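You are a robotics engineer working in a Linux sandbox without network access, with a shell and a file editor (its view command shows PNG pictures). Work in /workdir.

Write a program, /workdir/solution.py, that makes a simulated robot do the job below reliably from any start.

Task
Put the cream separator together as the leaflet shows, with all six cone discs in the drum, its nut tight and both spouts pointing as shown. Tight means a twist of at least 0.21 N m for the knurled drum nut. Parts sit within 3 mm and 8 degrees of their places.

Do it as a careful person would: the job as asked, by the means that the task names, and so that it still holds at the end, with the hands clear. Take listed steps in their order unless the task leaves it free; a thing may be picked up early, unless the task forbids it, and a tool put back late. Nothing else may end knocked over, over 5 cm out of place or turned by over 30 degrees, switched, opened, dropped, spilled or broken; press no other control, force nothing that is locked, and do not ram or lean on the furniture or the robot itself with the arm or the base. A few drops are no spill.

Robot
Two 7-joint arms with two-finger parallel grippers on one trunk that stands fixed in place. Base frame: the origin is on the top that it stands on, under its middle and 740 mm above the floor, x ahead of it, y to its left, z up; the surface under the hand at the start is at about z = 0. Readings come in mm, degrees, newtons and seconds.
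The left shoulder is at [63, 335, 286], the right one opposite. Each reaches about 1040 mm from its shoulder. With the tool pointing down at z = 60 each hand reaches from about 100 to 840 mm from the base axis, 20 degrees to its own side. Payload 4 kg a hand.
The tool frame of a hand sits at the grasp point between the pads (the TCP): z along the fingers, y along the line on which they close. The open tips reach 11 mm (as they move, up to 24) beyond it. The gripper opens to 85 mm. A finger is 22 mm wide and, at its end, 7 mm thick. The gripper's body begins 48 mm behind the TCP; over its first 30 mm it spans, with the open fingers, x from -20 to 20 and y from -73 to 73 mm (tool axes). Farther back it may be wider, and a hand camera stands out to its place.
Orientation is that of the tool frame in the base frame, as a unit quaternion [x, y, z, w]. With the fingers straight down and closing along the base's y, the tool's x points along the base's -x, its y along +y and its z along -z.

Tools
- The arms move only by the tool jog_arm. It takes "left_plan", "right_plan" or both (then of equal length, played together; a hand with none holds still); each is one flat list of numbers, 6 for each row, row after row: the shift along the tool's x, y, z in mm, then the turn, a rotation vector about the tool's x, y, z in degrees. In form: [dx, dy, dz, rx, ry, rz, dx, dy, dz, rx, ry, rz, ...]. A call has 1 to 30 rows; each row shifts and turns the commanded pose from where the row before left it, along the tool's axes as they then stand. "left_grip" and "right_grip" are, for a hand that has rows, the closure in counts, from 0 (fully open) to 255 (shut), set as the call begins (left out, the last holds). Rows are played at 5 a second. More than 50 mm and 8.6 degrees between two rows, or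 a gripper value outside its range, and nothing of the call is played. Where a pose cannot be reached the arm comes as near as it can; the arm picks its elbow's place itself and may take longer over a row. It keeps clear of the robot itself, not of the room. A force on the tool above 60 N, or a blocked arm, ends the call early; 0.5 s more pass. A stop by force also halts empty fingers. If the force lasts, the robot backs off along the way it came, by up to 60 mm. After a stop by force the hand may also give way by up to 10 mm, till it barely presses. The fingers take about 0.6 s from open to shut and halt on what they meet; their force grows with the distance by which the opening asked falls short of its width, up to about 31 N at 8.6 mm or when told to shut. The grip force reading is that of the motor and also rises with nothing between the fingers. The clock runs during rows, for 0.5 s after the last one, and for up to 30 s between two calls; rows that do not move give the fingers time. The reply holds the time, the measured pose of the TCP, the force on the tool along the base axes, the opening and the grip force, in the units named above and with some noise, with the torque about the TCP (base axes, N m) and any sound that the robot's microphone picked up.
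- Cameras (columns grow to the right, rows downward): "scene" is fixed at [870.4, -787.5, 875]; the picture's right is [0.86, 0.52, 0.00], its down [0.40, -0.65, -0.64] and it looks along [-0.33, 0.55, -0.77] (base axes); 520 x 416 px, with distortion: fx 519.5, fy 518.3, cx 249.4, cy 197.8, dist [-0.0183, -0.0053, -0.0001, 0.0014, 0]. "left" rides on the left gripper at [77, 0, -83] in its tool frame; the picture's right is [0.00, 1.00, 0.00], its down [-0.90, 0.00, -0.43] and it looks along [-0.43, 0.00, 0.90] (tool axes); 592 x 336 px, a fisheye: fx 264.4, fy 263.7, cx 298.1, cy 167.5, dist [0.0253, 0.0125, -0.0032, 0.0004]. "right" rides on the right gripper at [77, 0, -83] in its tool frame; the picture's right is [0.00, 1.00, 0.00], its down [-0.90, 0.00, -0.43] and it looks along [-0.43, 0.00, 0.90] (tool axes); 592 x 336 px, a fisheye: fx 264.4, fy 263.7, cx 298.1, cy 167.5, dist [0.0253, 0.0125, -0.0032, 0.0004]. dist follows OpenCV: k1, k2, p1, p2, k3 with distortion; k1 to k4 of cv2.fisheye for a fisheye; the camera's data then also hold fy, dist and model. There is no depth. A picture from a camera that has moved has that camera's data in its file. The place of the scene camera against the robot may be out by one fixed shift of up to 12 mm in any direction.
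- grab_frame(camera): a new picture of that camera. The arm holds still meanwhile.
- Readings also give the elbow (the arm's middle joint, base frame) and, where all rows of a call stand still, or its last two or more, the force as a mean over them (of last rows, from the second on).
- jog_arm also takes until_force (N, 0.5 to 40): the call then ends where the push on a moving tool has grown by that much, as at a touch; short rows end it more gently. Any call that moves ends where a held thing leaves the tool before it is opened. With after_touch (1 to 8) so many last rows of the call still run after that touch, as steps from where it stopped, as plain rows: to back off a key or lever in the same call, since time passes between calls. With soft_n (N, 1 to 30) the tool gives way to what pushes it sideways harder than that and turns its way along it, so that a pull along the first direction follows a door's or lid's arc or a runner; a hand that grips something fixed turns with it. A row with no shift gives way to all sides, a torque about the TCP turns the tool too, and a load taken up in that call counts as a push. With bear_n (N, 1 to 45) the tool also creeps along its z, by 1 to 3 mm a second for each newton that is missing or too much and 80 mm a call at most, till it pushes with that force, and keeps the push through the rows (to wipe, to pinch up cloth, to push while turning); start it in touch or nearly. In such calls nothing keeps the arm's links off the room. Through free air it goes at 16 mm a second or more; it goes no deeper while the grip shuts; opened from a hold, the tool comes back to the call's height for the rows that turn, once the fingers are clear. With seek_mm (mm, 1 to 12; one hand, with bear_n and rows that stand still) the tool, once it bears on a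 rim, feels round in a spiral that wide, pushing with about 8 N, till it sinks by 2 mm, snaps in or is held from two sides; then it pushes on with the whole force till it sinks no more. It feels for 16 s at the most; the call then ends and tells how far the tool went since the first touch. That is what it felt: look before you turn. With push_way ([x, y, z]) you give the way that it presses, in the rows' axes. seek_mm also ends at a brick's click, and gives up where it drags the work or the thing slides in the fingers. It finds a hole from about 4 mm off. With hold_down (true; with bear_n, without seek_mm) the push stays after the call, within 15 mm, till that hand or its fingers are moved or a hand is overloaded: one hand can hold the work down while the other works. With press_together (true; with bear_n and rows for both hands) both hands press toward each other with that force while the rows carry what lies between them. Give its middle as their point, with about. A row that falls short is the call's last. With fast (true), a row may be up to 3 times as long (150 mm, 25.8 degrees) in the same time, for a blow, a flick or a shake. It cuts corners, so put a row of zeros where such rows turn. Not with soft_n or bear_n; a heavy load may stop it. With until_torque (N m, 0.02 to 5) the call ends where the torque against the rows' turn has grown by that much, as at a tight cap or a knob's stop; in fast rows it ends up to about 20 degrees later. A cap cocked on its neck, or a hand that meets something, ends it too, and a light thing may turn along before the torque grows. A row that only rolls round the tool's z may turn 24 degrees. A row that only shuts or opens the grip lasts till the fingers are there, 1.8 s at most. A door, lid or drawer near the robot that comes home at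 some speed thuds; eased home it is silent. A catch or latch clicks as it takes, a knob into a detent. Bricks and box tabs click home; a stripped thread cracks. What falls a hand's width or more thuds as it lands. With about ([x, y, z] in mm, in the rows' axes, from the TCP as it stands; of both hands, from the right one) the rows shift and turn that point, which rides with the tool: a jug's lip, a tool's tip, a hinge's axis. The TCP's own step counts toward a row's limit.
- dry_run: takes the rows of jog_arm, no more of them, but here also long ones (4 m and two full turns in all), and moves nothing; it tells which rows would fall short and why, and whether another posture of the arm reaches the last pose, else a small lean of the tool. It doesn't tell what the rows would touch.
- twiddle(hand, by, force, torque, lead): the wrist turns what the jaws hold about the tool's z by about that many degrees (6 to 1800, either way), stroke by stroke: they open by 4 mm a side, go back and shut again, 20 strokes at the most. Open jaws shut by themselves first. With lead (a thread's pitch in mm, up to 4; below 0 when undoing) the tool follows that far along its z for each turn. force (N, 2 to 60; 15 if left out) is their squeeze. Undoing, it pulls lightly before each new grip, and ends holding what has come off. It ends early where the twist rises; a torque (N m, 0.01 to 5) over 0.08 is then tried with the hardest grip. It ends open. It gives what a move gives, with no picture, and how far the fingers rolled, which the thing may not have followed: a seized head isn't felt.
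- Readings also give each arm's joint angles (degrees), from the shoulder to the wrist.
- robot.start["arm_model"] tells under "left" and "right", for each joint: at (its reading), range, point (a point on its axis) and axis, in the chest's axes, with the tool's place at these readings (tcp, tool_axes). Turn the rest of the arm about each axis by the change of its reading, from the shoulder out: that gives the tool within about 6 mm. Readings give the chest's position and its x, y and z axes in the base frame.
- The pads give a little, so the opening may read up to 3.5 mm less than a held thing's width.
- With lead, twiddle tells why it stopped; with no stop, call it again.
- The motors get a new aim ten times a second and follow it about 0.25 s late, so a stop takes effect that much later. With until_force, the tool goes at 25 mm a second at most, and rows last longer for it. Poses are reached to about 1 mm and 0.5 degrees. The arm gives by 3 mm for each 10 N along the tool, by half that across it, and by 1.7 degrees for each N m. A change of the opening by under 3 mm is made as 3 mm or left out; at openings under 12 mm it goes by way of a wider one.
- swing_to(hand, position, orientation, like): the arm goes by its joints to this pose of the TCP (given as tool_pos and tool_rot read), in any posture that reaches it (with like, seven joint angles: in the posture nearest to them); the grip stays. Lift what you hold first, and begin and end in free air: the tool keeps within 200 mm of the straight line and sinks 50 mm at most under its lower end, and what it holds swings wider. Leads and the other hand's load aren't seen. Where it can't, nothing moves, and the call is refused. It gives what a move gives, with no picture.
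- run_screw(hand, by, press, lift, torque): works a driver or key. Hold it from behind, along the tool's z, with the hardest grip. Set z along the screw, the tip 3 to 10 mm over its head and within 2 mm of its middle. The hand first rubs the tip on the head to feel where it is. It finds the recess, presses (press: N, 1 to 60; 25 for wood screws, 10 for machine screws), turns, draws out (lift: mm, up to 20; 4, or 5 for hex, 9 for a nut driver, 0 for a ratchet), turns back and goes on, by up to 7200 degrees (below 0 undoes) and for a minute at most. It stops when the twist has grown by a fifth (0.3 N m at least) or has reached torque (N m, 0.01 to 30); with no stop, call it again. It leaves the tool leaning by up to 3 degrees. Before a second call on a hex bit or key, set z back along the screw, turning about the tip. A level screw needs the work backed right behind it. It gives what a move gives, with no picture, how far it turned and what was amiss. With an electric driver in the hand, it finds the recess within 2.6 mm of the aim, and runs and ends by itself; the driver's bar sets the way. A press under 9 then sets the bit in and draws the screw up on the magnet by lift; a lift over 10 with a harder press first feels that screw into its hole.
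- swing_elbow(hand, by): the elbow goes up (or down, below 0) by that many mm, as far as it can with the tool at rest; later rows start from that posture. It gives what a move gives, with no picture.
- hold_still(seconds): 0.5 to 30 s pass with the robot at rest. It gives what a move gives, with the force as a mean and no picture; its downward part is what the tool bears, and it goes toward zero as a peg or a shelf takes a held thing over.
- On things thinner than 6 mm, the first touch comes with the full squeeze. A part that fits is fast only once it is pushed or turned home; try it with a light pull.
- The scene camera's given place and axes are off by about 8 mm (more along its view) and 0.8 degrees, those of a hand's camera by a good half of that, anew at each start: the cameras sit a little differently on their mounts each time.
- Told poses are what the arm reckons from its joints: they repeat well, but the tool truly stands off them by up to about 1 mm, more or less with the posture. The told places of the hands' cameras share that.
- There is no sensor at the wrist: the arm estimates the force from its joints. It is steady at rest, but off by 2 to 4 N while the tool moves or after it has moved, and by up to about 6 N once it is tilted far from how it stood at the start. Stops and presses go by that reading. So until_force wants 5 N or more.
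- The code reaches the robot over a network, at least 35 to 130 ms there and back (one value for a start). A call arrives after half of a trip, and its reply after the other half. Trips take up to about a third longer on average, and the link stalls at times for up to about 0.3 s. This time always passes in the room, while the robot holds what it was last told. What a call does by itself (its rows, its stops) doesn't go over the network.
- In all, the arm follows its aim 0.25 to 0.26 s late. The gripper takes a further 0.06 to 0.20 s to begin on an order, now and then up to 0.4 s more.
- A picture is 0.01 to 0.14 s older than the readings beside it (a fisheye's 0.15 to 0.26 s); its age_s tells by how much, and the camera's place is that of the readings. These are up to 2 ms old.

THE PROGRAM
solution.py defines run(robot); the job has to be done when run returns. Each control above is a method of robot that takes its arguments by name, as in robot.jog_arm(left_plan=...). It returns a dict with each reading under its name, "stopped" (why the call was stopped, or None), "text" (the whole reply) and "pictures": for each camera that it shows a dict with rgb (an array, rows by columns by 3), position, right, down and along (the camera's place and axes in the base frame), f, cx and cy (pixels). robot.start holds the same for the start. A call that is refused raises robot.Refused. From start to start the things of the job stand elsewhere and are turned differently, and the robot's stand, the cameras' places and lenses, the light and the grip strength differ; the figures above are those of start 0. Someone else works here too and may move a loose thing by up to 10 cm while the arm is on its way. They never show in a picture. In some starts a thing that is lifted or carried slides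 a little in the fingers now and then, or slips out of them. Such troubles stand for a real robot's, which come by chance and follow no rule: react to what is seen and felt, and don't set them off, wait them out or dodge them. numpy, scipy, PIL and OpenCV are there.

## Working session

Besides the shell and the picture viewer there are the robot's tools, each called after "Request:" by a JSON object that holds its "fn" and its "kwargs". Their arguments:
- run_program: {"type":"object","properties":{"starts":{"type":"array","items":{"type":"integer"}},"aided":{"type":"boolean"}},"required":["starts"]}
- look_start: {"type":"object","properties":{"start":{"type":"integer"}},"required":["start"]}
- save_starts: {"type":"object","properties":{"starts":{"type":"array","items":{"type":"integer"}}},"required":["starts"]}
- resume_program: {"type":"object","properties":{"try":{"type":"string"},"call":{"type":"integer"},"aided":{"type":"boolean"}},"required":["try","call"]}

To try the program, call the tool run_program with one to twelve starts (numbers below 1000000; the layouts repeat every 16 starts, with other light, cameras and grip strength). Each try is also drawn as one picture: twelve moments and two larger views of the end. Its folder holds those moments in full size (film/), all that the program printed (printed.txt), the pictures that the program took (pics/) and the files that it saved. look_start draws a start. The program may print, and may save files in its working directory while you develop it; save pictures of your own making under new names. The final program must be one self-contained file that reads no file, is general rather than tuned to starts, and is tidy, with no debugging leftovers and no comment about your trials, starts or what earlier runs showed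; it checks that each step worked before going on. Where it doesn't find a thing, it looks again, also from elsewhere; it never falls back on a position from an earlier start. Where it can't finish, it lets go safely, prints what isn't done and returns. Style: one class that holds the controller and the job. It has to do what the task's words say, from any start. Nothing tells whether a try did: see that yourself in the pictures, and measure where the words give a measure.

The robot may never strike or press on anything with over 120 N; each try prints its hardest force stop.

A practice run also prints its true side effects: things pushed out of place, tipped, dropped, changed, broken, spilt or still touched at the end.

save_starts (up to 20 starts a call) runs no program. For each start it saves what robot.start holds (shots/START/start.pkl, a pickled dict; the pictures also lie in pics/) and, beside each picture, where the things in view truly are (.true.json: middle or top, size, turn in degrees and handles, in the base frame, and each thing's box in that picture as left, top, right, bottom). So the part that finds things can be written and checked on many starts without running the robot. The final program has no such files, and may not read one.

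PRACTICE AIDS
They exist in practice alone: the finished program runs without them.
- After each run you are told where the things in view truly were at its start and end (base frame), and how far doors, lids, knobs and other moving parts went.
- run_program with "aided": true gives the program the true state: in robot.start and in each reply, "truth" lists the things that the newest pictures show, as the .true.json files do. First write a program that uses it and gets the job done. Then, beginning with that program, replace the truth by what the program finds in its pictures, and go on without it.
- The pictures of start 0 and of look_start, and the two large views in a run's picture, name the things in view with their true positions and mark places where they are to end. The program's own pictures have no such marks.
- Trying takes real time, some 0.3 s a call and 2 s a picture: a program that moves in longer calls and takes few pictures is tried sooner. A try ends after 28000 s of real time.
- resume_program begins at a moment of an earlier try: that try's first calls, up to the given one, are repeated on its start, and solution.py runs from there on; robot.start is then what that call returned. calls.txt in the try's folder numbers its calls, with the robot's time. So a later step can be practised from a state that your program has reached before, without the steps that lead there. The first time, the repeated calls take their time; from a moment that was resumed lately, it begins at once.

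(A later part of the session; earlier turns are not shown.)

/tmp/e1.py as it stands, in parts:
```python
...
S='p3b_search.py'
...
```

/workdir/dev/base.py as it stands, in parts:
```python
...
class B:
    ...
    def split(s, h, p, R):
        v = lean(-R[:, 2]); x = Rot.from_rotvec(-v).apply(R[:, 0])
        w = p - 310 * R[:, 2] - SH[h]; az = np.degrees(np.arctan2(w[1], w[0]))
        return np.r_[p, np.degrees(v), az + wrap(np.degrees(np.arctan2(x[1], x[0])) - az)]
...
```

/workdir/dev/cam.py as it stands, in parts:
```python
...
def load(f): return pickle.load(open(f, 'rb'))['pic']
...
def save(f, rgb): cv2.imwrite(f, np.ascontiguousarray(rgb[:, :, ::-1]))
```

View /workdir/runs/074_start293/film.png

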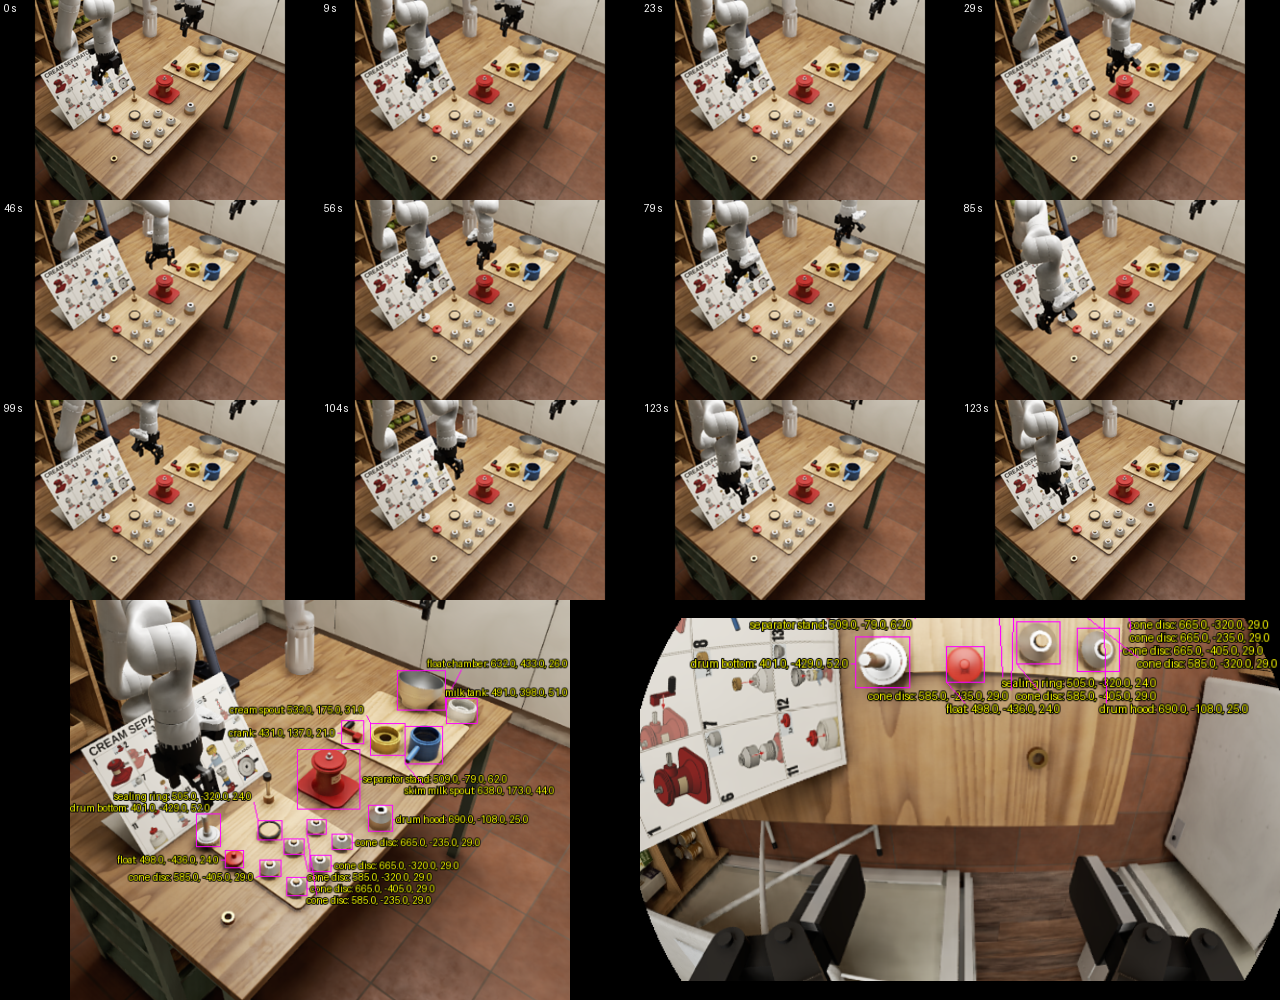

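```bash
cd /workdir/dev; cat p3_vision.py p3b_search.py
```

```text
# ---------------------------------------------------------------------------------- pictures

def project(view, points):
    """The pixels of points in the picture of a hand's fisheye camera."""
    local = apply(inverse(view.pose), points)
    radius = norm(local[..., :2]) + 1e-9
    angle = np.arctan2(radius, local[..., 2])
    scale = angle * np.polyval([*view.distortion[::-1], 1], np.minimum(angle, 1.5) ** 2) / radius
    return local[..., :2] * scale[..., None] * view.focal + view.centre


def in_picture(view, pixels, margin=3):
    rows, columns = view.image.shape[:2]
    x, y = pixels[..., 0], pixels[..., 1]
    within = (x >= margin) & (y >= margin) & (x < columns - margin) & (y < rows - margin)
    return within & (norm(pixels - view.centre) < 290 - margin)


def sample(image, pixels):
    """The image's values at an array of pixels with two leading dimensions."""
    return cv2.remap(image, pixels.astype(np.float32), None, cv2.INTER_LINEAR,
                     borderMode=cv2.BORDER_REPLICATE)


def edge_strength(view, pixels, normals):
    """How clear an edge runs across the normals at these pixels: its contrast and 0 to 1."""
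    gx, gy = (sample(gradient, pixels) for gradient in view.gradients)
    nx, ny = normals.T.astype(np.float32)[:, :, None, None]
    across = norm(gx * nx + gy * ny)
    excess = np.maximum(across - norm(gx * ny - gy * nx), 0) ** 2
    return across, excess / (excess + 6 ** 2)


def traced(view, shape, pose, others=()):
    """The visible outline: its points, their pixels, and the outline's normals in the picture."""
    points, directions = outline(shape, pose, view.pose[:3, 3], [*others, *view.hand_bodies])
    pixels = project(view, points)
    tangents = project(view, points + directions * 0.5) - pixels
    keep = in_picture(view, pixels)
    return points[keep], pixels[keep], unit(tangents[keep])[:, ::-1] * (1, -1)


def edges_near(view, shape, pose, reach, others=()):
    """For each outline point, the edges within reach pixels to either side of it."""
    points, pixels, normals = traced(view, shape, pose, others)
    if not len(points):
        return None
    steps = np.arange(-reach - 0.5, reach + 0.6, 0.5)
    contrast, strength = edge_strength(view, pixels[:, None] + steps[:, None] * normals[:, None],
                                       normals)
    left, middle, right = contrast[:, :-2], contrast[:, 1:-1], contrast[:, 2:]
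    peak = (middle > left) & (middle >= right)
    curvature = np.maximum(2 * middle - left - right, 1e-6)
    offsets = steps[1:-1] + peak * 0.25 * (right - left) / curvature
    moved = project(view, points[:, None] + 0.1 * np.eye(3)) - pixels[:, None]
    return SimpleNamespace(points=points, offsets=offsets, strength=strength[:, 1:-1] * peak,
                           slope=10 * (moved * normals[:, None]).sum(2))


def motion_rows(edges, frame):
    """How each point's offset follows a small shift along a frame's axes and a turn about them."""
    turning = np.radians(np.cross(edges.points - frame[:3, 3], edges.slope))
    return np.hstack([edges.slope @ frame[:3, :3], turning @ frame[:3, :3]])


def motion(step):
    return shift(step[:3]) @ turn(step[3:6])


def align(rows, edges, reach, spread, wanted):
    """The step that lays the outline on its edges, drawn toward wanted within spread."""
    offsets = np.vstack([e.offsets for e in edges])
    strength = np.vstack([e.strength for e in edges])
    prior = np.diag(1 / np.square(spread))
    step = np.zeros(rows.shape[1])
    for width in np.geomspace(max(reach / 2, 0.7), 0.7, 8):
        miss = offsets - (rows @ step)[:, None]
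        weights = strength * np.exp(-0.5 * (miss / width) ** 2)
        total = weights.sum(1)
        aim = (weights * offsets).sum(1) / (total + 1e-9)
        weighted = rows.T * total / (total + 0.3) / (2 + width) ** 2
        step = np.linalg.solve(weighted @ rows + prior, weighted @ aim + prior @ wanted)
    support = (strength * np.exp(-0.5 * (offsets - (rows @ step)[:, None]) ** 2 / 0.8 ** 2)).max(1)
    return step, support


def refine(views, shape, pose, spread, others=(), reaches=(5, 3, 2), frame=None):
    """The pose that fits the views best, and the share of its outline that lies on edges.

    spread tells how far it is likely to be off: along the frame's x, y, z and about them.
    """
    frame = shift(apply(pose, shape[0].middle)) if frame is None else frame
    within, moved, score = inverse(frame) @ pose, np.zeros(6), 0.0
    for reach in reaches:
        edges = [e for e in (edges_near(v, shape, pose, reach, others) for v in views) if e]
        if sum(len(e.points) for e in edges) < 15:
            return pose, 0.0
        rows = np.vstack([motion_rows(e, frame @ shift(moved[:3])) for e in edges])
        step, support = align(rows, edges, reach, spread, -moved)
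        moved += step
        pose, score = frame @ motion(moved) @ within, support.mean()
    return pose, score


def slide(views, shape, pose, offsets, others=()):
    """How well the outline lies on edges when it is shifted by each of the offsets."""
    total, count = np.zeros(len(offsets)), 0
    for view in views:
        points, _, normals = traced(view, shape, pose, others)
        every = max(1, len(points) // 120)
        points, normals = points[::every], normals[::every]
        if len(points):
            pixels = project(view, points[:, None] + offsets)
            total += (edge_strength(view, pixels, normals)[1] * in_picture(view, pixels)).sum(0)
            count += len(points)
    return total / max(count, 30)


CAMERA_PITCH = 25.5
MOUNT = shift(77, 0, -83) @ turn(-Y * CAMERA_PITCH) @ turn(Z * 90)


def placed(view, tool, mount):
    """The view, taken by a camera that is so mounted on a tool at this pose."""
    hand_bodies = fingers(tool, view.opening) + fingers(tool, view.opening, KNUCKLE)
    return changed(view, tool=tool, pose=tool @ mount, hand_bodies=hand_bodies)


def make_view(picture, hand, opening):
    image = cv2.GaussianBlur(picture['rgb'].astype(np.float32), (0, 0), 0.7)
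    return SimpleNamespace(
        image=image, hand=hand, opening=opening,
        wood=np.median(tones(image[60:190:4, 120:470:4]), axis=(0, 1)),
        gradients=[cv2.Sobel(image, -1, dx, 1 - dx, scale=1 / 8) for dx in (1, 0)],
        focal=np.array([picture['f'], picture['fy']]), distortion=np.array(picture['dist']),
        centre=np.array([picture['cx'], picture['cy']]))


def told_pose(picture):
    pose = shift(picture['position'])
    axes = np.array([picture['right'], picture['down'], picture['along']]).T
    pose[:3, :3] = Rotation.from_matrix(axes).as_matrix()
    return pose


def without_hand(view):
    return changed(view, hand_bodies=[])


def mount_from_pads(views):
    """The hand camera's mount, roughly: the finger pads are at known places in the tool."""
    offsets = grid((9, 0.75), (9, 0.75), (20, 2))
    scores = sum(slide([without_hand(view)], *pad, offsets @ view.pose[:3, :3].T)
                 for view in views for pad in fingers(view.tool, view.opening))
    return MOUNT @ shift(-offsets[scores.argmax()])


def calibrate(views, stand, mount):
    """The hand camera's mount and the stand's pose, from views at several wrist angles."""
    spread = (3, 3, 6, 0.35, 0.35, 0.2, 20, 20, 3, 0.03, 0.03, 10)
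    for reach in (5, 3, 2, 2):
        rows, edges = [], []
        for view in views:
            view.pose = view.tool @ mount
            sights = [(without_hand(view), *pad, 0) for pad in fingers(view.tool, view.opening)]
            for source, shape, pose, loose in [*sights, (view, SHAPES['stand'], stand, 1)]:
                found = edges_near(source, shape, pose, reach)
                if found:
                    edges.append(found)
                    rows.append(np.hstack([-motion_rows(found, view.pose),
                                           loose * motion_rows(found, stand)]))
        off = inverse(mount) @ MOUNT
        wanted = np.r_[off[:3, 3], rotation_vector(off), 0, 0, -stand[2, 3], 0, 0, 0]
        step, _ = align(np.vstack(rows), edges, reach, spread, wanted)
        mount, stand = mount @ motion(step[:6]), stand @ motion(step[6:])
    return mount, stand


# ---------------------------------------------------------------------------------- searching

DIRECTIONS = 8
PAINTS = ('red', 'blue', 'yellow', 'black', 'pale')
FLAT, TIPPED = (4, 4, 0.3, 0.03, 0.03, 5), (4, 4, 1.5, 3, 3, 5)
DOUBTFUL, SURE, CLEAR = 0.3, 0.46, 0.6  # scores of a fit to a picture
TOLL = 0.007  # what a fit loses for each mm or degree that it lies from where it is expected
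CELL, MAP_CORNER, MAP_SIZE = 2, np.array([130, -760]), (340, 710)


def cells_of(points):
    return tuple(np.clip((points[:, :2] - MAP_CORNER) / CELL + 0.5, 0,
                         np.subtract(MAP_SIZE, 1)).astype(int).T)


def height_map(bodies, margin):
    """The height of the bodies over the table top, each grown sideways by the margin."""
    heights = np.zeros(MAP_SIZE, np.float32)
    for shape, pose in bodies:
        points = apply(pose, skin_of(shape))
        np.maximum.at(heights, cells_of(points), points[:, 2])
    size = 2 * round(margin / CELL) + 1
    return cv2.dilate(heights, cv2.getStructuringElement(cv2.MORPH_ELLIPSE, (size, size)))


def headroom(heights, tool, points):
    """How far the points, which ride with the tool, stay above everything beneath them."""
    points = apply(tool, points)
    return (points[:, 2] - heights[cells_of(points)]).min()


def tones(image):
    """Redness, blueness and brightness on a scale that the exposure only shifts."""
    red, green, blue = np.moveaxis(np.log(image + 8), -1, 0)
    return np.stack([red - green, blue - green, (red + green + blue) / 3], -1)


def paint_shares(view, colours):
    """How much these colours look like each of the paints, against the wood round them."""
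    red, blue, bright = np.moveaxis(tones(colours) - view.wood, -1, 0)
    shares = [np.minimum(red - 0.08, blue + red + 0.05 - 0.15) / 0.15,
              np.minimum(blue - 0.15, -red - 0.1) / 0.1,
              np.minimum((-blue - 0.08) / 0.15, (0.15 - red) / 0.1),
              np.minimum((-bright - 0.45) / 0.4, (0.4 - np.abs(red)) / 0.2),
              np.minimum(blue - 0.04, 0.02 - red) / 0.07 * (bright > -0.1) * (red > -0.2)]
    return np.clip(shares, 0, 1)


def open_pixels(view, bodies, boards):
    """Which pixels show neither the camera's own hand, nor a body, nor a board's edge."""
    mask = np.ones(view.image.shape[:2], np.uint8)
    for group, margin in ((view.hand_bodies, 11), (bodies, 5)):
        for shape, pose in group:
            for piece in shape:
                pixels = project(view, apply(pose, skin_of([piece])[::3])).astype(np.int32)
                cv2.fillConvexPoly(mask, cv2.convexHull(pixels), 0)
        mask = cv2.erode(mask, np.ones((margin, margin), np.uint8))
    for (piece,), pose in boards:
        edges = project(view, apply(pose @ piece.pose, piece.creases))
        cv2.polylines(mask, list(edges.round().astype(np.int32)), True, 0, 3)
    return mask


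def layers_of(views, bodies, boards=()):
    """A function that gives, for a height, maps of the edges and paints that would lie there.

    The bodies and the boards' edges are known already, and are left out.
    """
    xs, ys = (corner + CELL * np.arange(size) for corner, size in zip(MAP_CORNER, MAP_SIZE))
    masks = [open_pixels(view, bodies, boards) for view in views]
    angles = np.arange(DIRECTIONS)[:, None, None] * np.float32(2 * np.pi / DIRECTIONS)

    @functools.cache
    def layer(height):
        total = np.zeros((DIRECTIONS + len(PAINTS), len(xs), len(ys)), np.float32)
        weights = np.full(total.shape[1:], 0.01, np.float32)
        for view, mask in zip(views, masks):
            near = slice(*np.searchsorted(ys, view.pose[1, 3] + np.array([-330, 330])))
            if near.stop - near.start < 3:
                continue
            points = np.stack(np.meshgrid(xs, ys[near], [height], indexing='ij'), -1)[:, :, 0]
            pixels = project(view, points)
            weight = unit(view.pose[:3, 3] - points)[..., 2] ** 4
            weight *= in_picture(view, pixels) * sample(mask, pixels)
            plan = sample(view.image, pixels)
            gx, gy = (cv2.Sobel(plan, -1, 1 - k, k, scale=1 / 8) for k in (1, 0))
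            xx, yy, xy = ((a * b).sum(2) for a, b in ((gx, gx), (gy, gy), (gx, gy)))
            squared = (xx + yy) / 2 + (xx - yy) / 2 * np.cos(angles) + xy * np.sin(angles)
            across = np.sqrt(np.abs(squared))
            excess = np.maximum(across - np.roll(across, DIRECTIONS // 2, axis=0), 0) ** 2
            edges = [e - cv2.blur(e, (11, 11)) for e in excess / (excess + 8 ** 2)]
            total[:, :, near] += weight * np.concatenate([edges, paint_shares(view, plan)])
            weights[:, near] += weight
        return (total / weights * 100).astype(np.int8)

    return layer


def painted(shape, pose, eye, others=()):
    """Points on a shape's coloured faces that the eye sees, and the numbers of their paints."""
    points, paints = [np.zeros((0, 3))], []
    for piece in shape:
        if piece.paint in PAINTS:
            spots, normals = surface(piece, pose, 150)
            spots = spots[(unit(eye - spots) * normals).sum(1) > 0.3]
            points.append(spots[~hidden(spots, eye, [(shape, pose), *others])][:25])
            paints += [PAINTS.index(piece.paint)] * len(points[-1])
    return np.vstack(points), np.array(paints, int)


def overlap(*offset):
    """The part of the map that is still on it after a shift back by so many cells."""
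    return tuple(slice(max(k, 0), size + min(k, 0)) for k, size in zip(offset, MAP_SIZE))


def candidates(layer, shape, attitudes, free, count=8):
    """The likeliest poses of a shape in the free cells of the map.

    Each attitude is a pose at the origin and the yaws by which it is tried.
    """
    best, which, poses = np.full(MAP_SIZE, -1, np.float32), np.zeros(MAP_SIZE, int), []
    for rest, yaws in attitudes:
        eye = apply(rest, shape[0].middle) + 3000 * Z
        edges, directions = (
            np.vstack([a[::len(a) // 70 + 1] for a in arrays])
            for arrays in zip(*(outline([piece], rest, eye, [(shape, rest)]) for piece in shape)))
        spots, paints = painted(shape, rest, eye)
        for yaw in yaws:
            normals = np.round((bearing(directions.T) + yaw + 90) / 180 * DIRECTIONS).astype(int)
            score = np.zeros(MAP_SIZE, np.float32)
            for points, maps, weight in ((edges, normals % DIRECTIONS, 1),
                                         (spots, paints + DIRECTIONS, 0.2)):
                total = np.zeros(MAP_SIZE, np.int16)
                cells = np.round(apply(turn(Z * yaw), points) / (CELL, CELL, 5)).astype(int)
                for (i, j, level), k in zip(cells, maps):
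                    total[overlap(-i, -j)] += layer(5 * level)[k][overlap(i, j)]
                score += total * np.float32(weight / max(len(points), 1))
            which[score > best] = len(poses)
            best = np.maximum(best, score)
            poses.append(turn(Z * yaw) @ rest)
    best[~free] = -1
    for _ in range(count):
        row, column = (int(c) for c in np.unravel_index(best.argmax(), MAP_SIZE))
        yield shift(*(MAP_CORNER + (row * CELL, column * CELL)), 0) @ poses[which[row, column]]
        cv2.circle(best, (column, row), 10, -1, -1)


def paint_match(views, shape, pose, others=()):
    """The share of a shape's coloured faces that show their paint in the views."""
    shares = []
    for view in views:
        points, paints = painted(shape, pose, view.pose[:3, 3], [*others, *view.hand_bodies])
        pixels = project(view, points)
        seen = in_picture(view, pixels)
        if seen.any():
            colours = sample(view.image, pixels[None, seen])[0]
            shares += list(paint_shares(view, colours)[paints[seen], np.arange(seen.sum())])
    return np.mean(shares) if shares else 0.0


def darkest(views, pose, others):
    """The sealing ring's pose, shifted to where its face is darkest.

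    Edges alone mislead on the drum bottom, whose rim and step are just as wide as the ring.
    """
    offsets, brightness = grid((12, 0.5), (12, 0.5), (0, 1)), 0
    face = apply(pose, np.array([radius * heading(angle) + 4 * Z
                                 for radius in (25, 28) for angle in range(0, 360, 6)]))
    for view in views:
        seen = face[~hidden(face, view.pose[:3, 3], [*others, *view.hand_bodies])]
        if len(seen):
            brightness += sample(view.image, project(view, seen[:, None] + offsets)).max(2).sum(0)
    return shift(offsets[(brightness + 0.01 * norm(offsets)).argmin()]) @ pose


def blackness(views, kind, pose, others):
    """A factor on the score of a fit: small for a sealing ring that doesn't look black."""
    if kind != 'sealing ring':
        return 1
    return min(0.4 + 2 * paint_match(views, SHAPES[kind], pose, others), 1)


def own_up(pose):
    """The direction of that axis of a thing which points upward."""
    axis = np.abs(pose[2, :3]).argmax()
    return pose[:3, axis] * np.sign(pose[2, axis])


def resting(kind, pose, floor=0):
    return raised(pose, floor - apply(pose, skin_of(SHAPES[kind]))[:, 2].min())


def attitudes(kind):
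    """The ways in which a thing may stand on the table or on a board, as candidates wants them."""
    level, all_round = np.eye(4), range(0, 360, 6)
    if kind in FIXTURES:
        return [(level, all_round if kind == 'stand' else np.arange(-15, 15.1, 1.5))]
    if kind == 'crank' or 'spout' in kind:
        lying = turn(X * 90 * (kind == 'crank'))
        return [(resting(kind, lying, floor), all_round) for floor in (0, 10)]
    skin = skin_of(SHAPES[kind])
    foot = np.hypot(*skin[skin[:, 2] < 0.1, :2].T).max()
    tilts = np.degrees(np.arcsin(np.minimum(10 / foot / np.array([2.6, 1.8, 1.25]), 0.55)))
    return [*((resting(kind, level, floor), [0]) for floor in (0, 10)),
            *((resting(kind, turn(Y * tilt)), range(0, 360, 45)) for tilt in tilts)]


def rests(shape, pose, ground):
    """The ways in which a shape can rest about there: as given, level, or over a board's edge."""
    skin = skin_of(shape)
    pivot = apply(pose, skin.mean(0))

    def lowered(attitude):
        return raised(attitude, -headroom(ground, attitude, skin))

    level = lowered(turn(swing(own_up(pose), Z), pivot) @ pose)
    found = [pose] + [level] * bool(np.abs(level - pose).max() > 0.6 or is_tipped(pose))
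    points = apply(level, skin)
    borne = points[:, 2] < ground[cells_of(points)] + 6
    if points[:, 2].min() > 0.5 and not ground[cells_of(points)].all():
        away = unit((pivot - points[borne].mean(0)) * (1, 1, 0))
        for tilt in range(2, 40, 2):
            tipped = lowered(turn(np.cross(Z, away) * tilt, pivot) @ level)
            if apply(tipped, skin)[:, 2].min() < 0.5:
                return [*found, tipped]
    return found


def is_tipped(pose):
    return angle_between(own_up(pose), Z) > 1


def nearest_views(views, pose, count=2):
    return sorted(views, key=lambda view: norm((view.pose - pose)[:2, 3]))[:count]


def other_attitudes(views, kind, guess, others):
    """The three likeliest poses of a thing about where a guess has it, in whatever attitude."""
    shape, offsets = SHAPES[kind], grid((15, 1.5), (15, 1.5), (0, 1))
    middle, nearest = skin_of(shape).mean(0), nearest_views(views, guess)
    poses = [turn(Z * yaw) @ rest for rest, yaws in attitudes(kind) for yaw in yaws]
    poses = [shift(apply(guess - pose, middle) * (1, 1, 0)) @ pose for pose in poses]
    poses = sorted(poses, key=lambda pose: norm(rotation_vector(inverse(guess) @ pose)))[:26]
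    scores = np.array([slide(nearest, shape, pose, offsets, others) for pose in poses])
    return [shift(offsets[scores[k].argmax()]) @ poses[k] for k in np.argsort(-scores.max(1))[:3]]


def best_of(*fits):
    return max(fits, key=lambda fit: fit[1])


def ranked(fits):
    return sorted(fits, key=lambda fit: -fit[1])


def rated(views, shape, pose, spread, others, reaches=(4, 3, 2)):
    """The refined pose, and a score that counts its paints as well as its edges."""
    pose, score = refine(views, shape, pose, spread, others, reaches)
    return pose, score + 0.2 * paint_match(views, shape, pose, others)


def best_fit(views, kind, guesses, ground, others):
    """The pose near one of the guesses in which a thing fits the views best, and its score."""
    shape, fits = SHAPES[kind], []
    for guess in guesses:
        nearest = nearest_views(views, guess)
        for pose in [guess] if kind in FIXTURES else rests(shape, guess, ground):
            tipped = is_tipped(pose)
            pose, score = rated(nearest, shape, pose, TIPPED if tipped else FLAT, others)
            if tipped:
                beneath = ground[cells_of(apply(pose, skin_of(shape) * 1.15))]
                score -= 0.03 if np.ptp(beneath) > 5 else 0.1
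            fits.append((pose, score))
    return best_of(*fits)


def nudged(views, shape, pose, others, offsets, turns=((0, 0, 0),), about=None, toll=0):
    """The best of the poses that one of the turns and one of the offsets give.

    about: the point about which it turns, if not its origin. toll: what each mm of offset costs.
    """
    poses = [turn(vector, pose[:3, 3] if about is None else about) @ pose for vector in turns]
    scores = np.array([slide(views, shape, turned, offsets, others) for turned in poses])
    which, where = np.unravel_index((scores - toll * norm(offsets)).argmax(), scores.shape)
    return shift(offsets[where]) @ poses[which]


def aimed(views, kind, pose, others):
    """A spout's pose, turned about its axis so that its pipe fits best, and how well that shows."""
    body, piece = SHAPES[kind]
    others, near = [([body], pose), *others], grid((1.5, 0.75), (1.5, 0.75), (0, 1))

    def merit(turned):
        return (slide(views, [piece], turned, near, others).max()
                + paint_match(views, [piece], turned, others))

    pose = max((pose @ turn(Z * yaw) for yaw in range(0, 360, 3)), key=merit)
    spread = (0.1, 0.1, 0.5, 0.1, 0.1, 3)
    pose, score = refine(views, [piece], pose, spread, others, (4, 3, 2), pose)
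    share = paint_match(views, [piece], pose, others)
    return pose, score + 0.2 * share if share > 0.18 else share


def held_part(view, shape, before, pads, swivel, others):
    """The pose of a part that may have tilted or slid between the pads, and how well it shows."""
    axes, pinch, spread = pads[:3, :3].T, pads[:3, 3], (2, 1, 1, 1, swivel, min(swivel, 1))
    pose, score = refine([view], shape, before, spread, others, (4, 2, 2), pads)
    tilted = grid((2, 1), (1, 1), (2, 1)), grid((9, 3), (2 * swivel, 3), (6, 3))
    slid = grid((14, 1), (0, 1), (14, 1)), grid((0, 1), (8 * swivel, 4), (0, 1))
    bar = score + (0.06 if score > SURE else 0.03)
    for offsets, turns in [] if score > CLEAR else [tilted] if score > SURE else [tilted, slid]:
        guess = nudged([view], shape, before, others, offsets @ axes, turns @ axes, pinch, TOLL)
        fit = refine([view], shape, guess, spread, others, (3, 2, 2), pads)
        worth = fit[1] - TOLL * norm(apply(fit[0] @ inverse(before), pinch) - pinch)
        if worth > bar:
            (pose, score), bar = fit, worth
    return pose, score


def held_crank(view, before, others):
    """The same for the crank, whose flat arm can slide and swivel but stays square to the pads.

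    Its hub tells where it is, as the long edges of the rest fit at any distance from the camera.
    Swivelled one way it hardly looks different, so that way pays the higher toll.
    """
    shape, axes, fits = SHAPES['crank'], view.tool[:3, :3].T, []
    hub, offsets = shape[:1], grid((14, 0.7), (0.6, 0.6), (14, 0.7)) @ axes
    square = turn(swing(before[:3, 2], -axes[1]), apply(before, hub[0].middle)) @ before
    for swivel in range(-24, 25, 3):
        pose = nudged([view], hub, square @ turn(Z * swivel), others, offsets)
        pose, near = refine([view], hub, pose, (2, 2, 1, 0.05, 0.05, 0.05), others, (3, 2, 2), pose)
        pose, whole = refine([view], shape, pose, (*[0.02] * 5, 2), others, (3, 2), pose)
        fits.append((pose, (near + whole) / 2 - TOLL * max(swivel, -swivel / 4)))
    return best_of(*fits)
```

```bash
cd /workdir; cat runs/074_start293/pics/013_right.json; python3 - <<'E'
from PIL import Image
import glob
fs=[f'/workdir/runs/074_start293/pics/{n}_right.png' for n in ('013','015','018','020','058','061','063')]
W=Image.new('RGB',(592*2,336*4))
for i,f in enumerate(fs): W.paste(Image.open(f),(592*(i%2),336*(i//2)))
W.save('/workdir/v/a.png')
E
grep -h "fit leaflet" runs/06[59]_*/log.txt runs/072_*/log.txt | cut -c1-80 | head -80
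```

```text
{"position": [686.4, -601.2, 382.5], "right": [-0.0006, -1.0, -0.0013], "down": [-0.9037, -0.0, 0.4281], "along": [-0.4281, 0.0015, -0.9037], "f": 264.4, "cx": 298.1, "cy": 167.5, "fy": 263.7, "dist": [0.0253, 0.0125, -0.0032, 0.0004], "model": "fisheye", "age_s": 0.2}  fit leaflet 0.70 [ 332.5 -422.3   -0. ] z[-0.  0.] yaw 1.1
  fit leaflet 0.26 [ 716.1 -359.6   -0.1] z[0. 0.] yaw -0.0
  fit leaflet 0.23 [ 715.8 -289.8   -0.1] z[0. 0.] yaw 0.1
  fit leaflet 0.24 [ 715.9 -321.1   -0.1] z[0. 0.] yaw 0.1
  fit leaflet 0.33 [ 748.1 -472.8    0. ] z[-0.  0.] yaw 0.3
  fit leaflet 0.76 [ 340.4 -362.4   -0. ] z[ 0. -0.] yaw -2.9
  fit leaflet 0.31 [ 747.5 -470.3    0. ] z[-0.  0.] yaw 0.1
  fit leaflet 0.23 [ 715.5 -352.9    0.1] z[-0.  0.] yaw -0.4
  fit leaflet 0.30 [ 747.6 -326.    -0. ] z[ 0. -0.] yaw 0.1
  fit leaflet 0.30 [ 748.  -199.3   -0. ] z[-0. -0.] yaw 0.2
  fit leaflet 0.30 [ 747.6 -498.4    0. ] z[-0. -0.] yaw 0.1
  fit leaflet 0.32 [ 747.6 -444.9   -0. ] z[ 0. -0.] yaw 0.2
  fit leaflet 0.35 [747.9 -43.8  -0. ] z[ 0. -0.] yaw 0.1
  fit leaflet 0.30 [ 748.  -237.1    0. ] z[ 0. -0.] yaw 0.2
  fit leaflet 0.31 [ 748.  -202.7    0.1] z[-0. -0.] yaw 0.2
  fit leaflet 0.34 [747.8 -44.2   0. ] z[-0.  0.] yaw 0.1
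  fit leaflet 0.34 [747.8 -71.4   0.1] z[-0.  0.] yaw 0.1
  fit leaflet 0.24 [ 715.5 -351.7    0.1] z[-0.  0.] yaw -0.1
  fit leaflet 0.34 [ 747.4 -472.     0.1] z[-0.  0.] yaw -0.0
  fit leaflet 0.30 [ 748.  -324.6   -0. ] z[ 0. -0.] yaw 0.1
  fit leaflet 0.33 [ 747.4 -497.6    0.1] z[-0.  0.] yaw -0.0
  fit leaflet 0.28 [ 747.8 -137.4    0. ] z[-0.  0.] yaw 0.2
  fit leaflet 0.64 [ 332.1 -445.4   -0. ] z[0. 0.] yaw -1.2
  fit leaflet 0.80 [ 333.1 -427.4    0. ] z[-0.  0.] yaw -7.4
  fit leaflet 0.25 [ 669.5 -465.8    0. ] z[0. 0.] yaw -14.4
  fit leaflet 0.21 [ 709.3 -364.7    0.2] z[-0.  0.] yaw -0.4
  fit leaflet 0.24 [ 710.  -262.7   -0. ] z[ 0. -0.] yaw -0.9
  fit leaflet 0.20 [ 706.  -385.4   -0.1] z[ 0. -0.] yaw -1.6
  fit leaflet 0.77 [ 337.3 -365.9   -0. ] z[0. 0.] yaw -1.9
  fit leaflet 0.28 [ 709.1 -352.8    0. ] z[-0. -0.] yaw -1.2
  fit leaflet 0.35 [ 747.8 -357.2    0. ] z[-0. -0.] yaw 0.0
  fit leaflet 0.29 [ 712.1 -452.2    0.2] z[-0.  0.] yaw 0.8
  fit leaflet 0.64 [ 340.4 -425.5    0. ] z[0. 0.] yaw 2.2
  fit leaflet 0.31 [ 747.7 -358.5    0.1] z[-0.  0.] yaw 0.1
  fit leaflet 0.34 [747.6 -69.9   0. ] z[0. 0.] yaw 0.1
  fit leaflet 0.71 [ 337.7 -433.5   -0. ] z[-0.  0.] yaw -0.4
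  fit leaflet 0.26 [ 715.7 -341.7    0.1] z[-0.  0.] yaw -0.1
  fit leaflet 0.26 [ 715.5 -377.     0.1] z[-0.  0.] yaw -0.2
  fit leaflet 0.77 [ 338.1 -378.    -0. ] z[0. 0.] yaw -0.8
  fit leaflet 0.82 [ 354.3 -385.9   -0. ] z[0. 0.] yaw -2.3
  fit leaflet 0.31 [ 747.3 -305.    -0.1] z[ 0. -0.] yaw 0.2
  fit leaflet 0.76 [ 334.9 -224.9   -0. ] z[0. 0.] yaw 7.8
  fit leaflet 0.21 [ 708.1 -369.2    0. ] z[-0. -0.] yaw -1.1
  fit leaflet 0.76 [ 332.6 -481.2    0. ] z[ 0. -0.] yaw 0.7
  fit leaflet 0.76 [ 338.3 -385.1   -0. ] z[ 0. -0.] yaw -1.6
  fit leaflet 0.71 [ 332.  -421.6   -0. ] z[ 0. -0.] yaw 0.8
  fit leaflet 0.31 [ 714.6 -357.3   -0. ] z[0. 0.] yaw 0.0
  fit leaflet 0.28 [ 714.8 -233.7   -0.1] z[ 0. -0.] yaw 0.4
  fit leaflet 0.28 [ 715.3 -202.7   -0.1] z[0. 0.] yaw 0.0
  fit leaflet 0.28 [ 714.5 -324.1    0. ] z[-0.  0.] yaw 0.1
  fit leaflet 0.27 [ 714.6 -298.5   -0. ] z[-0.  0.] yaw 0.1
  fit leaflet 0.33 [ 746.9 -474.6    0.1] z[-0.  0.] yaw 0.0
  fit leaflet 0.38 [748.5 143.9   0.1] z[-0. -0.] yaw -0.1
  fit leaflet 0.82 [ 339.2 -362.8   -0. ] z[0. 0.] yaw -3.3
  fit leaflet 0.22 [ 710.3 -202.    -0.1] z[ 0. -0.] yaw -1.7
  fit leaflet 0.21 [ 705.5 -353.7   -0. ] z[ 0. -0.] yaw 1.1
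  fit leaflet 0.34 [ 747.3 -326.7    0.1] z[-0. -0.] yaw -0.1
  fit leaflet 0.78 [ 330.2 -351.    -0. ] z[0. 0.] yaw -1.4
  fit leaflet 0.69 [ 335.  -422.4   -0. ] z[-0. -0.] yaw -7.5
  fit leaflet 0.23 [ 709.7 -325.8   -0.1] z[ 0. -0.] yaw -1.0
  fit leaflet 0.79 [ 337.2 -365.8   -0. ] z[0. 0.] yaw -1.8
  fit leaflet 0.63 [ 340.9 -423.8   -0. ] z[0. 0.] yaw 2.0
  fit leaflet 0.73 [ 338.8 -436.3   -0. ] z[-0. -0.] yaw 0.0
  fit leaflet 0.31 [ 748.6 -332.3    0.1] z[-0.  0.] yaw -0.2
  fit leaflet 0.34 [ 748.6 -467.7   -0. ] z[ 0. -0.] yaw -0.1
  fit leaflet 0.32 [748.7  45.2   0.2] z[-0. -0.] yaw -0.0
  fit leaflet 0.31 [748.7 -20.4   0.2] z[-0. -0.] yaw 0.0
  fit leaflet 0.73 [ 338.3 -378.1   -0. ] z[ 0. -0.] yaw -0.8
  fit leaflet 0.33 [ 747.7 -227.2   -0.2] z[0. 0.] yaw 0.0
  fit leaflet 0.79 [ 353.2 -387.8   -0. ] z[0. 0.] yaw -2.5
  fit leaflet 0.65 [ 337.3 -227.1   -0. ] z[0. 0.] yaw 8.4
  fit leaflet 0.80 [ 332.1 -480.5   -0. ] z[ 0. -0.] yaw 0.9
  fit leaflet 0.79 [ 334.8 -382.5   -0. ] z[ 0. -0.] yaw -1.6
  fit leaflet 0.22 [ 709.7 -352.7    0. ] z[-0.  0.] yaw -1.2
  fit leaflet 0.20 [ 708.1 -382.2   -0.1] z[ 0. -0.] yaw -1.8
  fit leaflet 0.77 [ 345.3 -349.1   -0. ] z[0. 0.] yaw -3.0
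  fit leaflet 0.66 [ 338.7 -408.5   -0. ] z[0. 0.] yaw 2.8
  fit leaflet 0.33 [747.5 197.    0.1] z[-0. -0.] yaw 0.1
  fit leaflet 0.35 [747.4 101.1   0.1] z[-0. -0.] yaw 0.1
  fit leaflet 0.31 [747.2 293.4   0.1] z[-0.  0.] yaw 0.0
```

View /workdir/v/a.png

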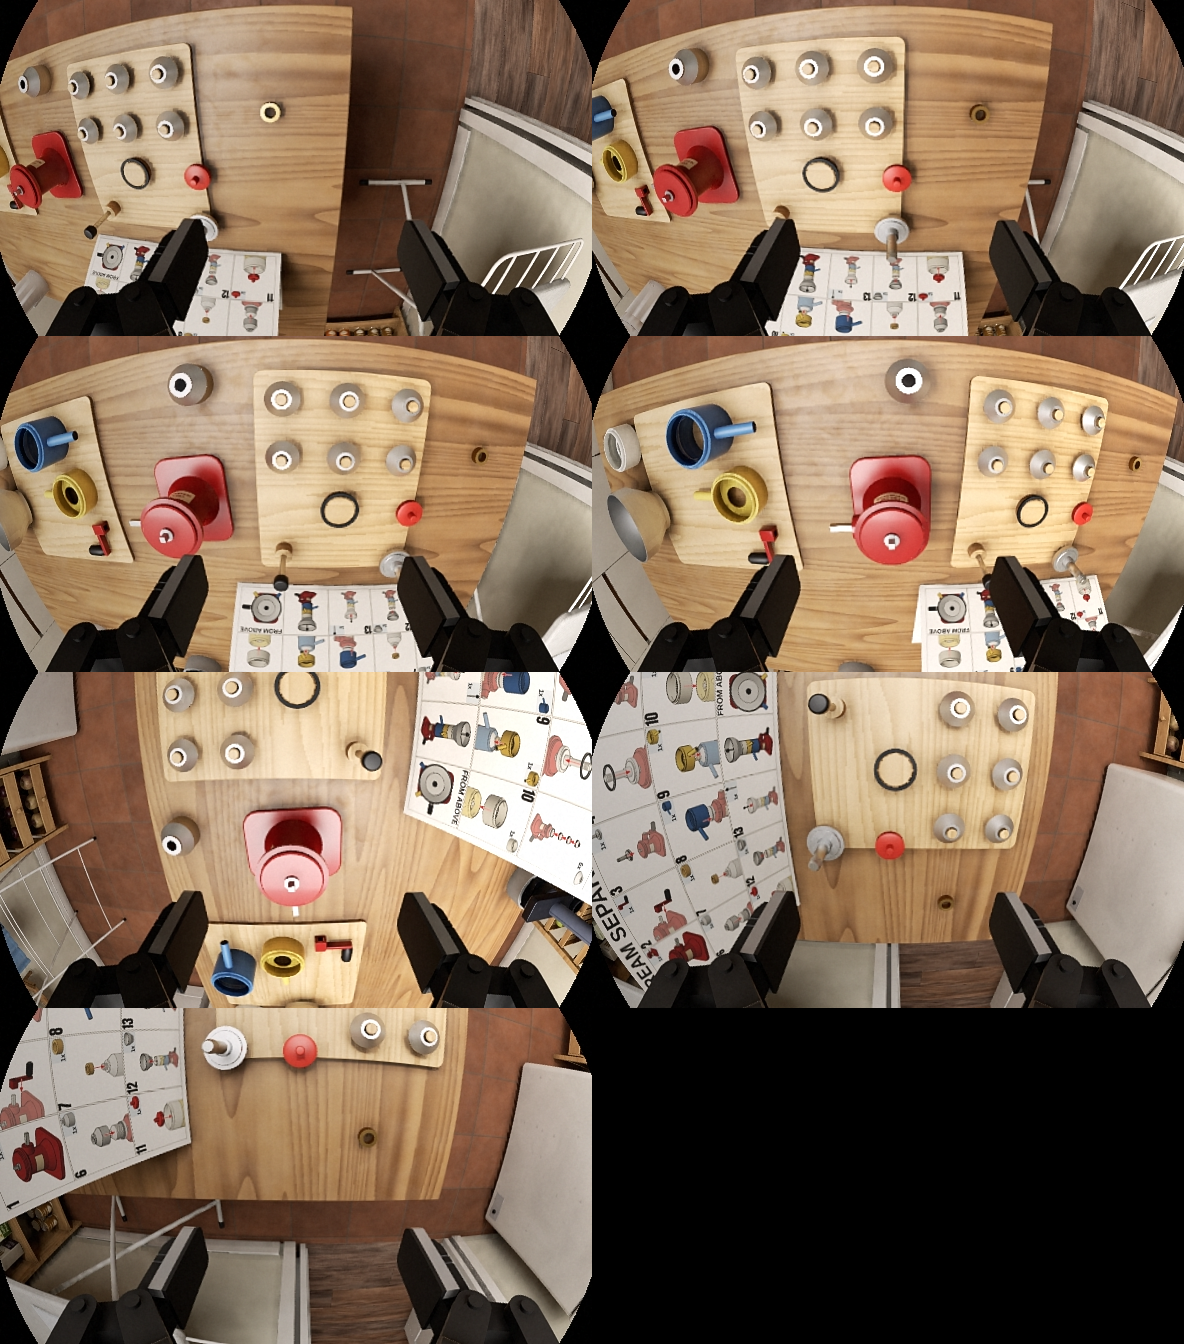

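```bash
cd /workdir; python3 - <<'E'
import glob,re,collections
R=collections.defaultdict(list); S=collections.defaultdict(list)
n=0
for f in sorted(glob.glob('runs/04[6-9]_*/log.txt')+glob.glob('runs/05*_*/log.txt')+glob.glob('runs/06*_*/log.txt')+glob.glob('runs/07*_*/log.txt')):
    t=open(f).read()
    if 'survey' not in t or 'fit stand' not in t: continue
    t=t.split('== snap')[0]; n+=1
    k=collections.defaultdict(list)
    for m in re.finditer(r'fit ([a-z ]+) ([\d.-]+) \[',t): k[m[1]].append(float(m[2]))
    for a,v in k.items(): R[a].append(len(v)); S[a].append(max(v))
print(n)
for a in R: print(f'{a:16}',sorted(collections.Counter(R[a]).items()),' low scores',sorted(S[a])[:8])
E
ls runs/072_start281/*survey*; python3 - <<'E'
import pickle
d=pickle.load(open('/workdir/runs/072_start281/p0004_l_survey.pkl','rb')); print(d.keys(), d['world'].keys())
E
cat dev/pv.py | head -20; grep -l sightings dev/t*.py
```

```text
202
stand            [(1, 177), (8, 25)]  low scores [0.5, 0.51, 0.51, 0.51, 0.53, 0.54, 0.54, 0.54]
full rack        [(1, 200)]  low scores [0.6, 0.66, 0.66, 0.67, 0.67, 0.68, 0.68, 0.69]
tray             [(1, 150), (8, 49), (16, 1)]  low scores [0.48, 0.49, 0.49, 0.5, 0.51, 0.52, 0.53, 0.53]
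leaflet          [(1, 61), (2, 36), (3, 19), (4, 20), (5, 15), (6, 10), (7, 10), (8, 6), (9, 1), (10, 1), (11, 1), (12, 1), (13, 2), (14, 1), (15, 3), (16, 4), (17, 5), (18, 1), (19, 1), (22, 1), (24, 1)]  low scores [0.6, 0.6, 0.61, 0.61, 0.62, 0.62, 0.63, 0.63]
skim milk spout  [(1, 200)]  low scores [0.63, 0.63, 0.64, 0.67, 0.67, 0.67, 0.68, 0.68]
cream spout      [(1, 182), (7, 1), (8, 17)]  low scores [0.55, 0.55, 0.56, 0.56, 0.57, 0.57, 0.57, 0.57]
milk tank        [(1, 181), (8, 12), (9, 7)]  low scores [0.55, 0.56, 0.56, 0.57, 0.58, 0.58, 0.58, 0.59]
float chamber    [(1, 172), (6, 1), (7, 1), (8, 17), (9, 9)]  low scores [0.52, 0.56, 0.56, 0.56, 0.56, 0.57, 0.57, 0.57]
crank            [(1, 199), (8, 1)]  low scores [0.59, 0.62, 0.63, 0.64, 0.64, 0.65, 0.66, 0.67]
float            [(1, 200)]  low scores [0.66, 0.73, 0.75, 0.75, 0.76, 0.76, 0.77, 0.77]
drum hood        [(1, 190), (8, 6), (9, 4)]  low scores [0.56, 0.57, 0.58, 0.59, 0.59, 0.6, 0.61, 0.61]
drum bottom      [(1, 148), (2, 3), (5, 1), (8, 14), (9, 33), (13, 1)]  low scores [0.54, 0.55, 0.56, 0.56, 0.56, 0.57, 0.57, 0.58]
drum nut         [(1, 170), (8, 18), (9, 10), (10, 2)]  low scores [0.56, 0.56, 0.56, 0.56, 0.57, 0.58, 0.58, 0.58]
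runs/072_start281/p0004_l_survey.pkl
runs/072_start281/p0006_l_survey.pkl
runs/072_start281/p0008_l_survey.pkl
runs/072_start281/p0010_r_survey.pkl
runs/072_start281/p0012_r_survey.pkl
runs/072_start281/p0014_r_survey.pkl
runs/072_start281/p0016_r_survey.pkl
runs/072_start281/p0018_r_survey.pkl
runs/072_start281/p0020_r_survey.pkl
runs/072_start281/p0022_r_survey.pkl
runs/072_start281/p0025_l_survey.pkl
runs/072_start281/p0027_l_survey.pkl
runs/072_start281/p0029_l_survey.pkl
runs/072_start281/p0032_l_survey.pkl
runs/072_start281/p0034_l_survey.pkl
runs/072_start281/p0037_r_survey.pkl
runs/072_start281/p0039_r_survey.pkl
dict_keys(['pic', 'hand', 'truth', 'read', 'world']) dict_keys(['mount', 'offset', 'hand', 'stand', 'axis', 'things', 'load', 'released', 'lost', 'tried', 'tag', 'pname', 'count'])
"""pv.py run n1 n2 ...: saved pictures with the program's belief at that time (before the fit)"""
import sys, glob, pickle, os
exec(''.join(open('/workdir/dev/'+f).read() for f in ('p1_geom.py','p2_shapes.py','p3_vision.py','p3b_search.py','p3c_fallen.py','p4_arm.py','p5_job.py','x_debug.py')))
from prof import pack
def pload(f, mounts=None):
    d=pickle.load(open(f,'rb')); b=Dev.__new__(Dev); vars(b).update(d['world']); h=d['hand']; b.state=d['read']; b.fitted=LEAFLET[:b.count]
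    tool=told_pose(d['pic'])@inverse(MOUNT); vars(b).setdefault('offset',dict.fromkeys(HANDS,np.zeros(3))); tool[:3,3]=d['read'][h+'_tool_pos']+b.offset[h]
    v=placed(make_view(d['pic'],h,d['read'][h+'_opening']),tool,(mounts or b.mount)[h]); v.rgb=d['pic']['rgb']; v.name=os.path.basename(f)[:-4]; v.hand=h; v.truth=d['truth']
    return v,b
def draw(v,bodies,crop=(148,20,448,320),s=2.1,cols=None):
    im=cv2.resize(v.rgb[crop[1]:crop[3],crop[0]:crop[2]],None,fx=s,fy=s,interpolation=cv2.INTER_CUBIC)
    for i,(sh,p) in enumerate(bodies):
        px=traced(v,sh,p,[b for j,b in enumerate(bodies) if j!=i and b[0][0].size<150])[1]
        for u in ((px-crop[:2]+0.5)*s-0.5): cv2.circle(im,tuple(np.round(u*8).astype(int)),7,(cols[i] if cols else (0,255,0)),-1,cv2.LINE_AA,3)
    cv2.putText(im,v.name,(2,14),0,0.5,(0,0,255),2); return im
def belief(v,b):
    B=b.bodies(); c=[(0,255,0)]*len(B)
    if b.load: B.append((SHAPES[b.load.kind],v.tool@b.load.held)); c.append((0,255,255))
    return B,c
def find(run,n): return glob.glob(f'/workdir/runs/{run}/p{int(n):04d}_*.pkl')[0]
dev/t11.py
dev/t17.py
```

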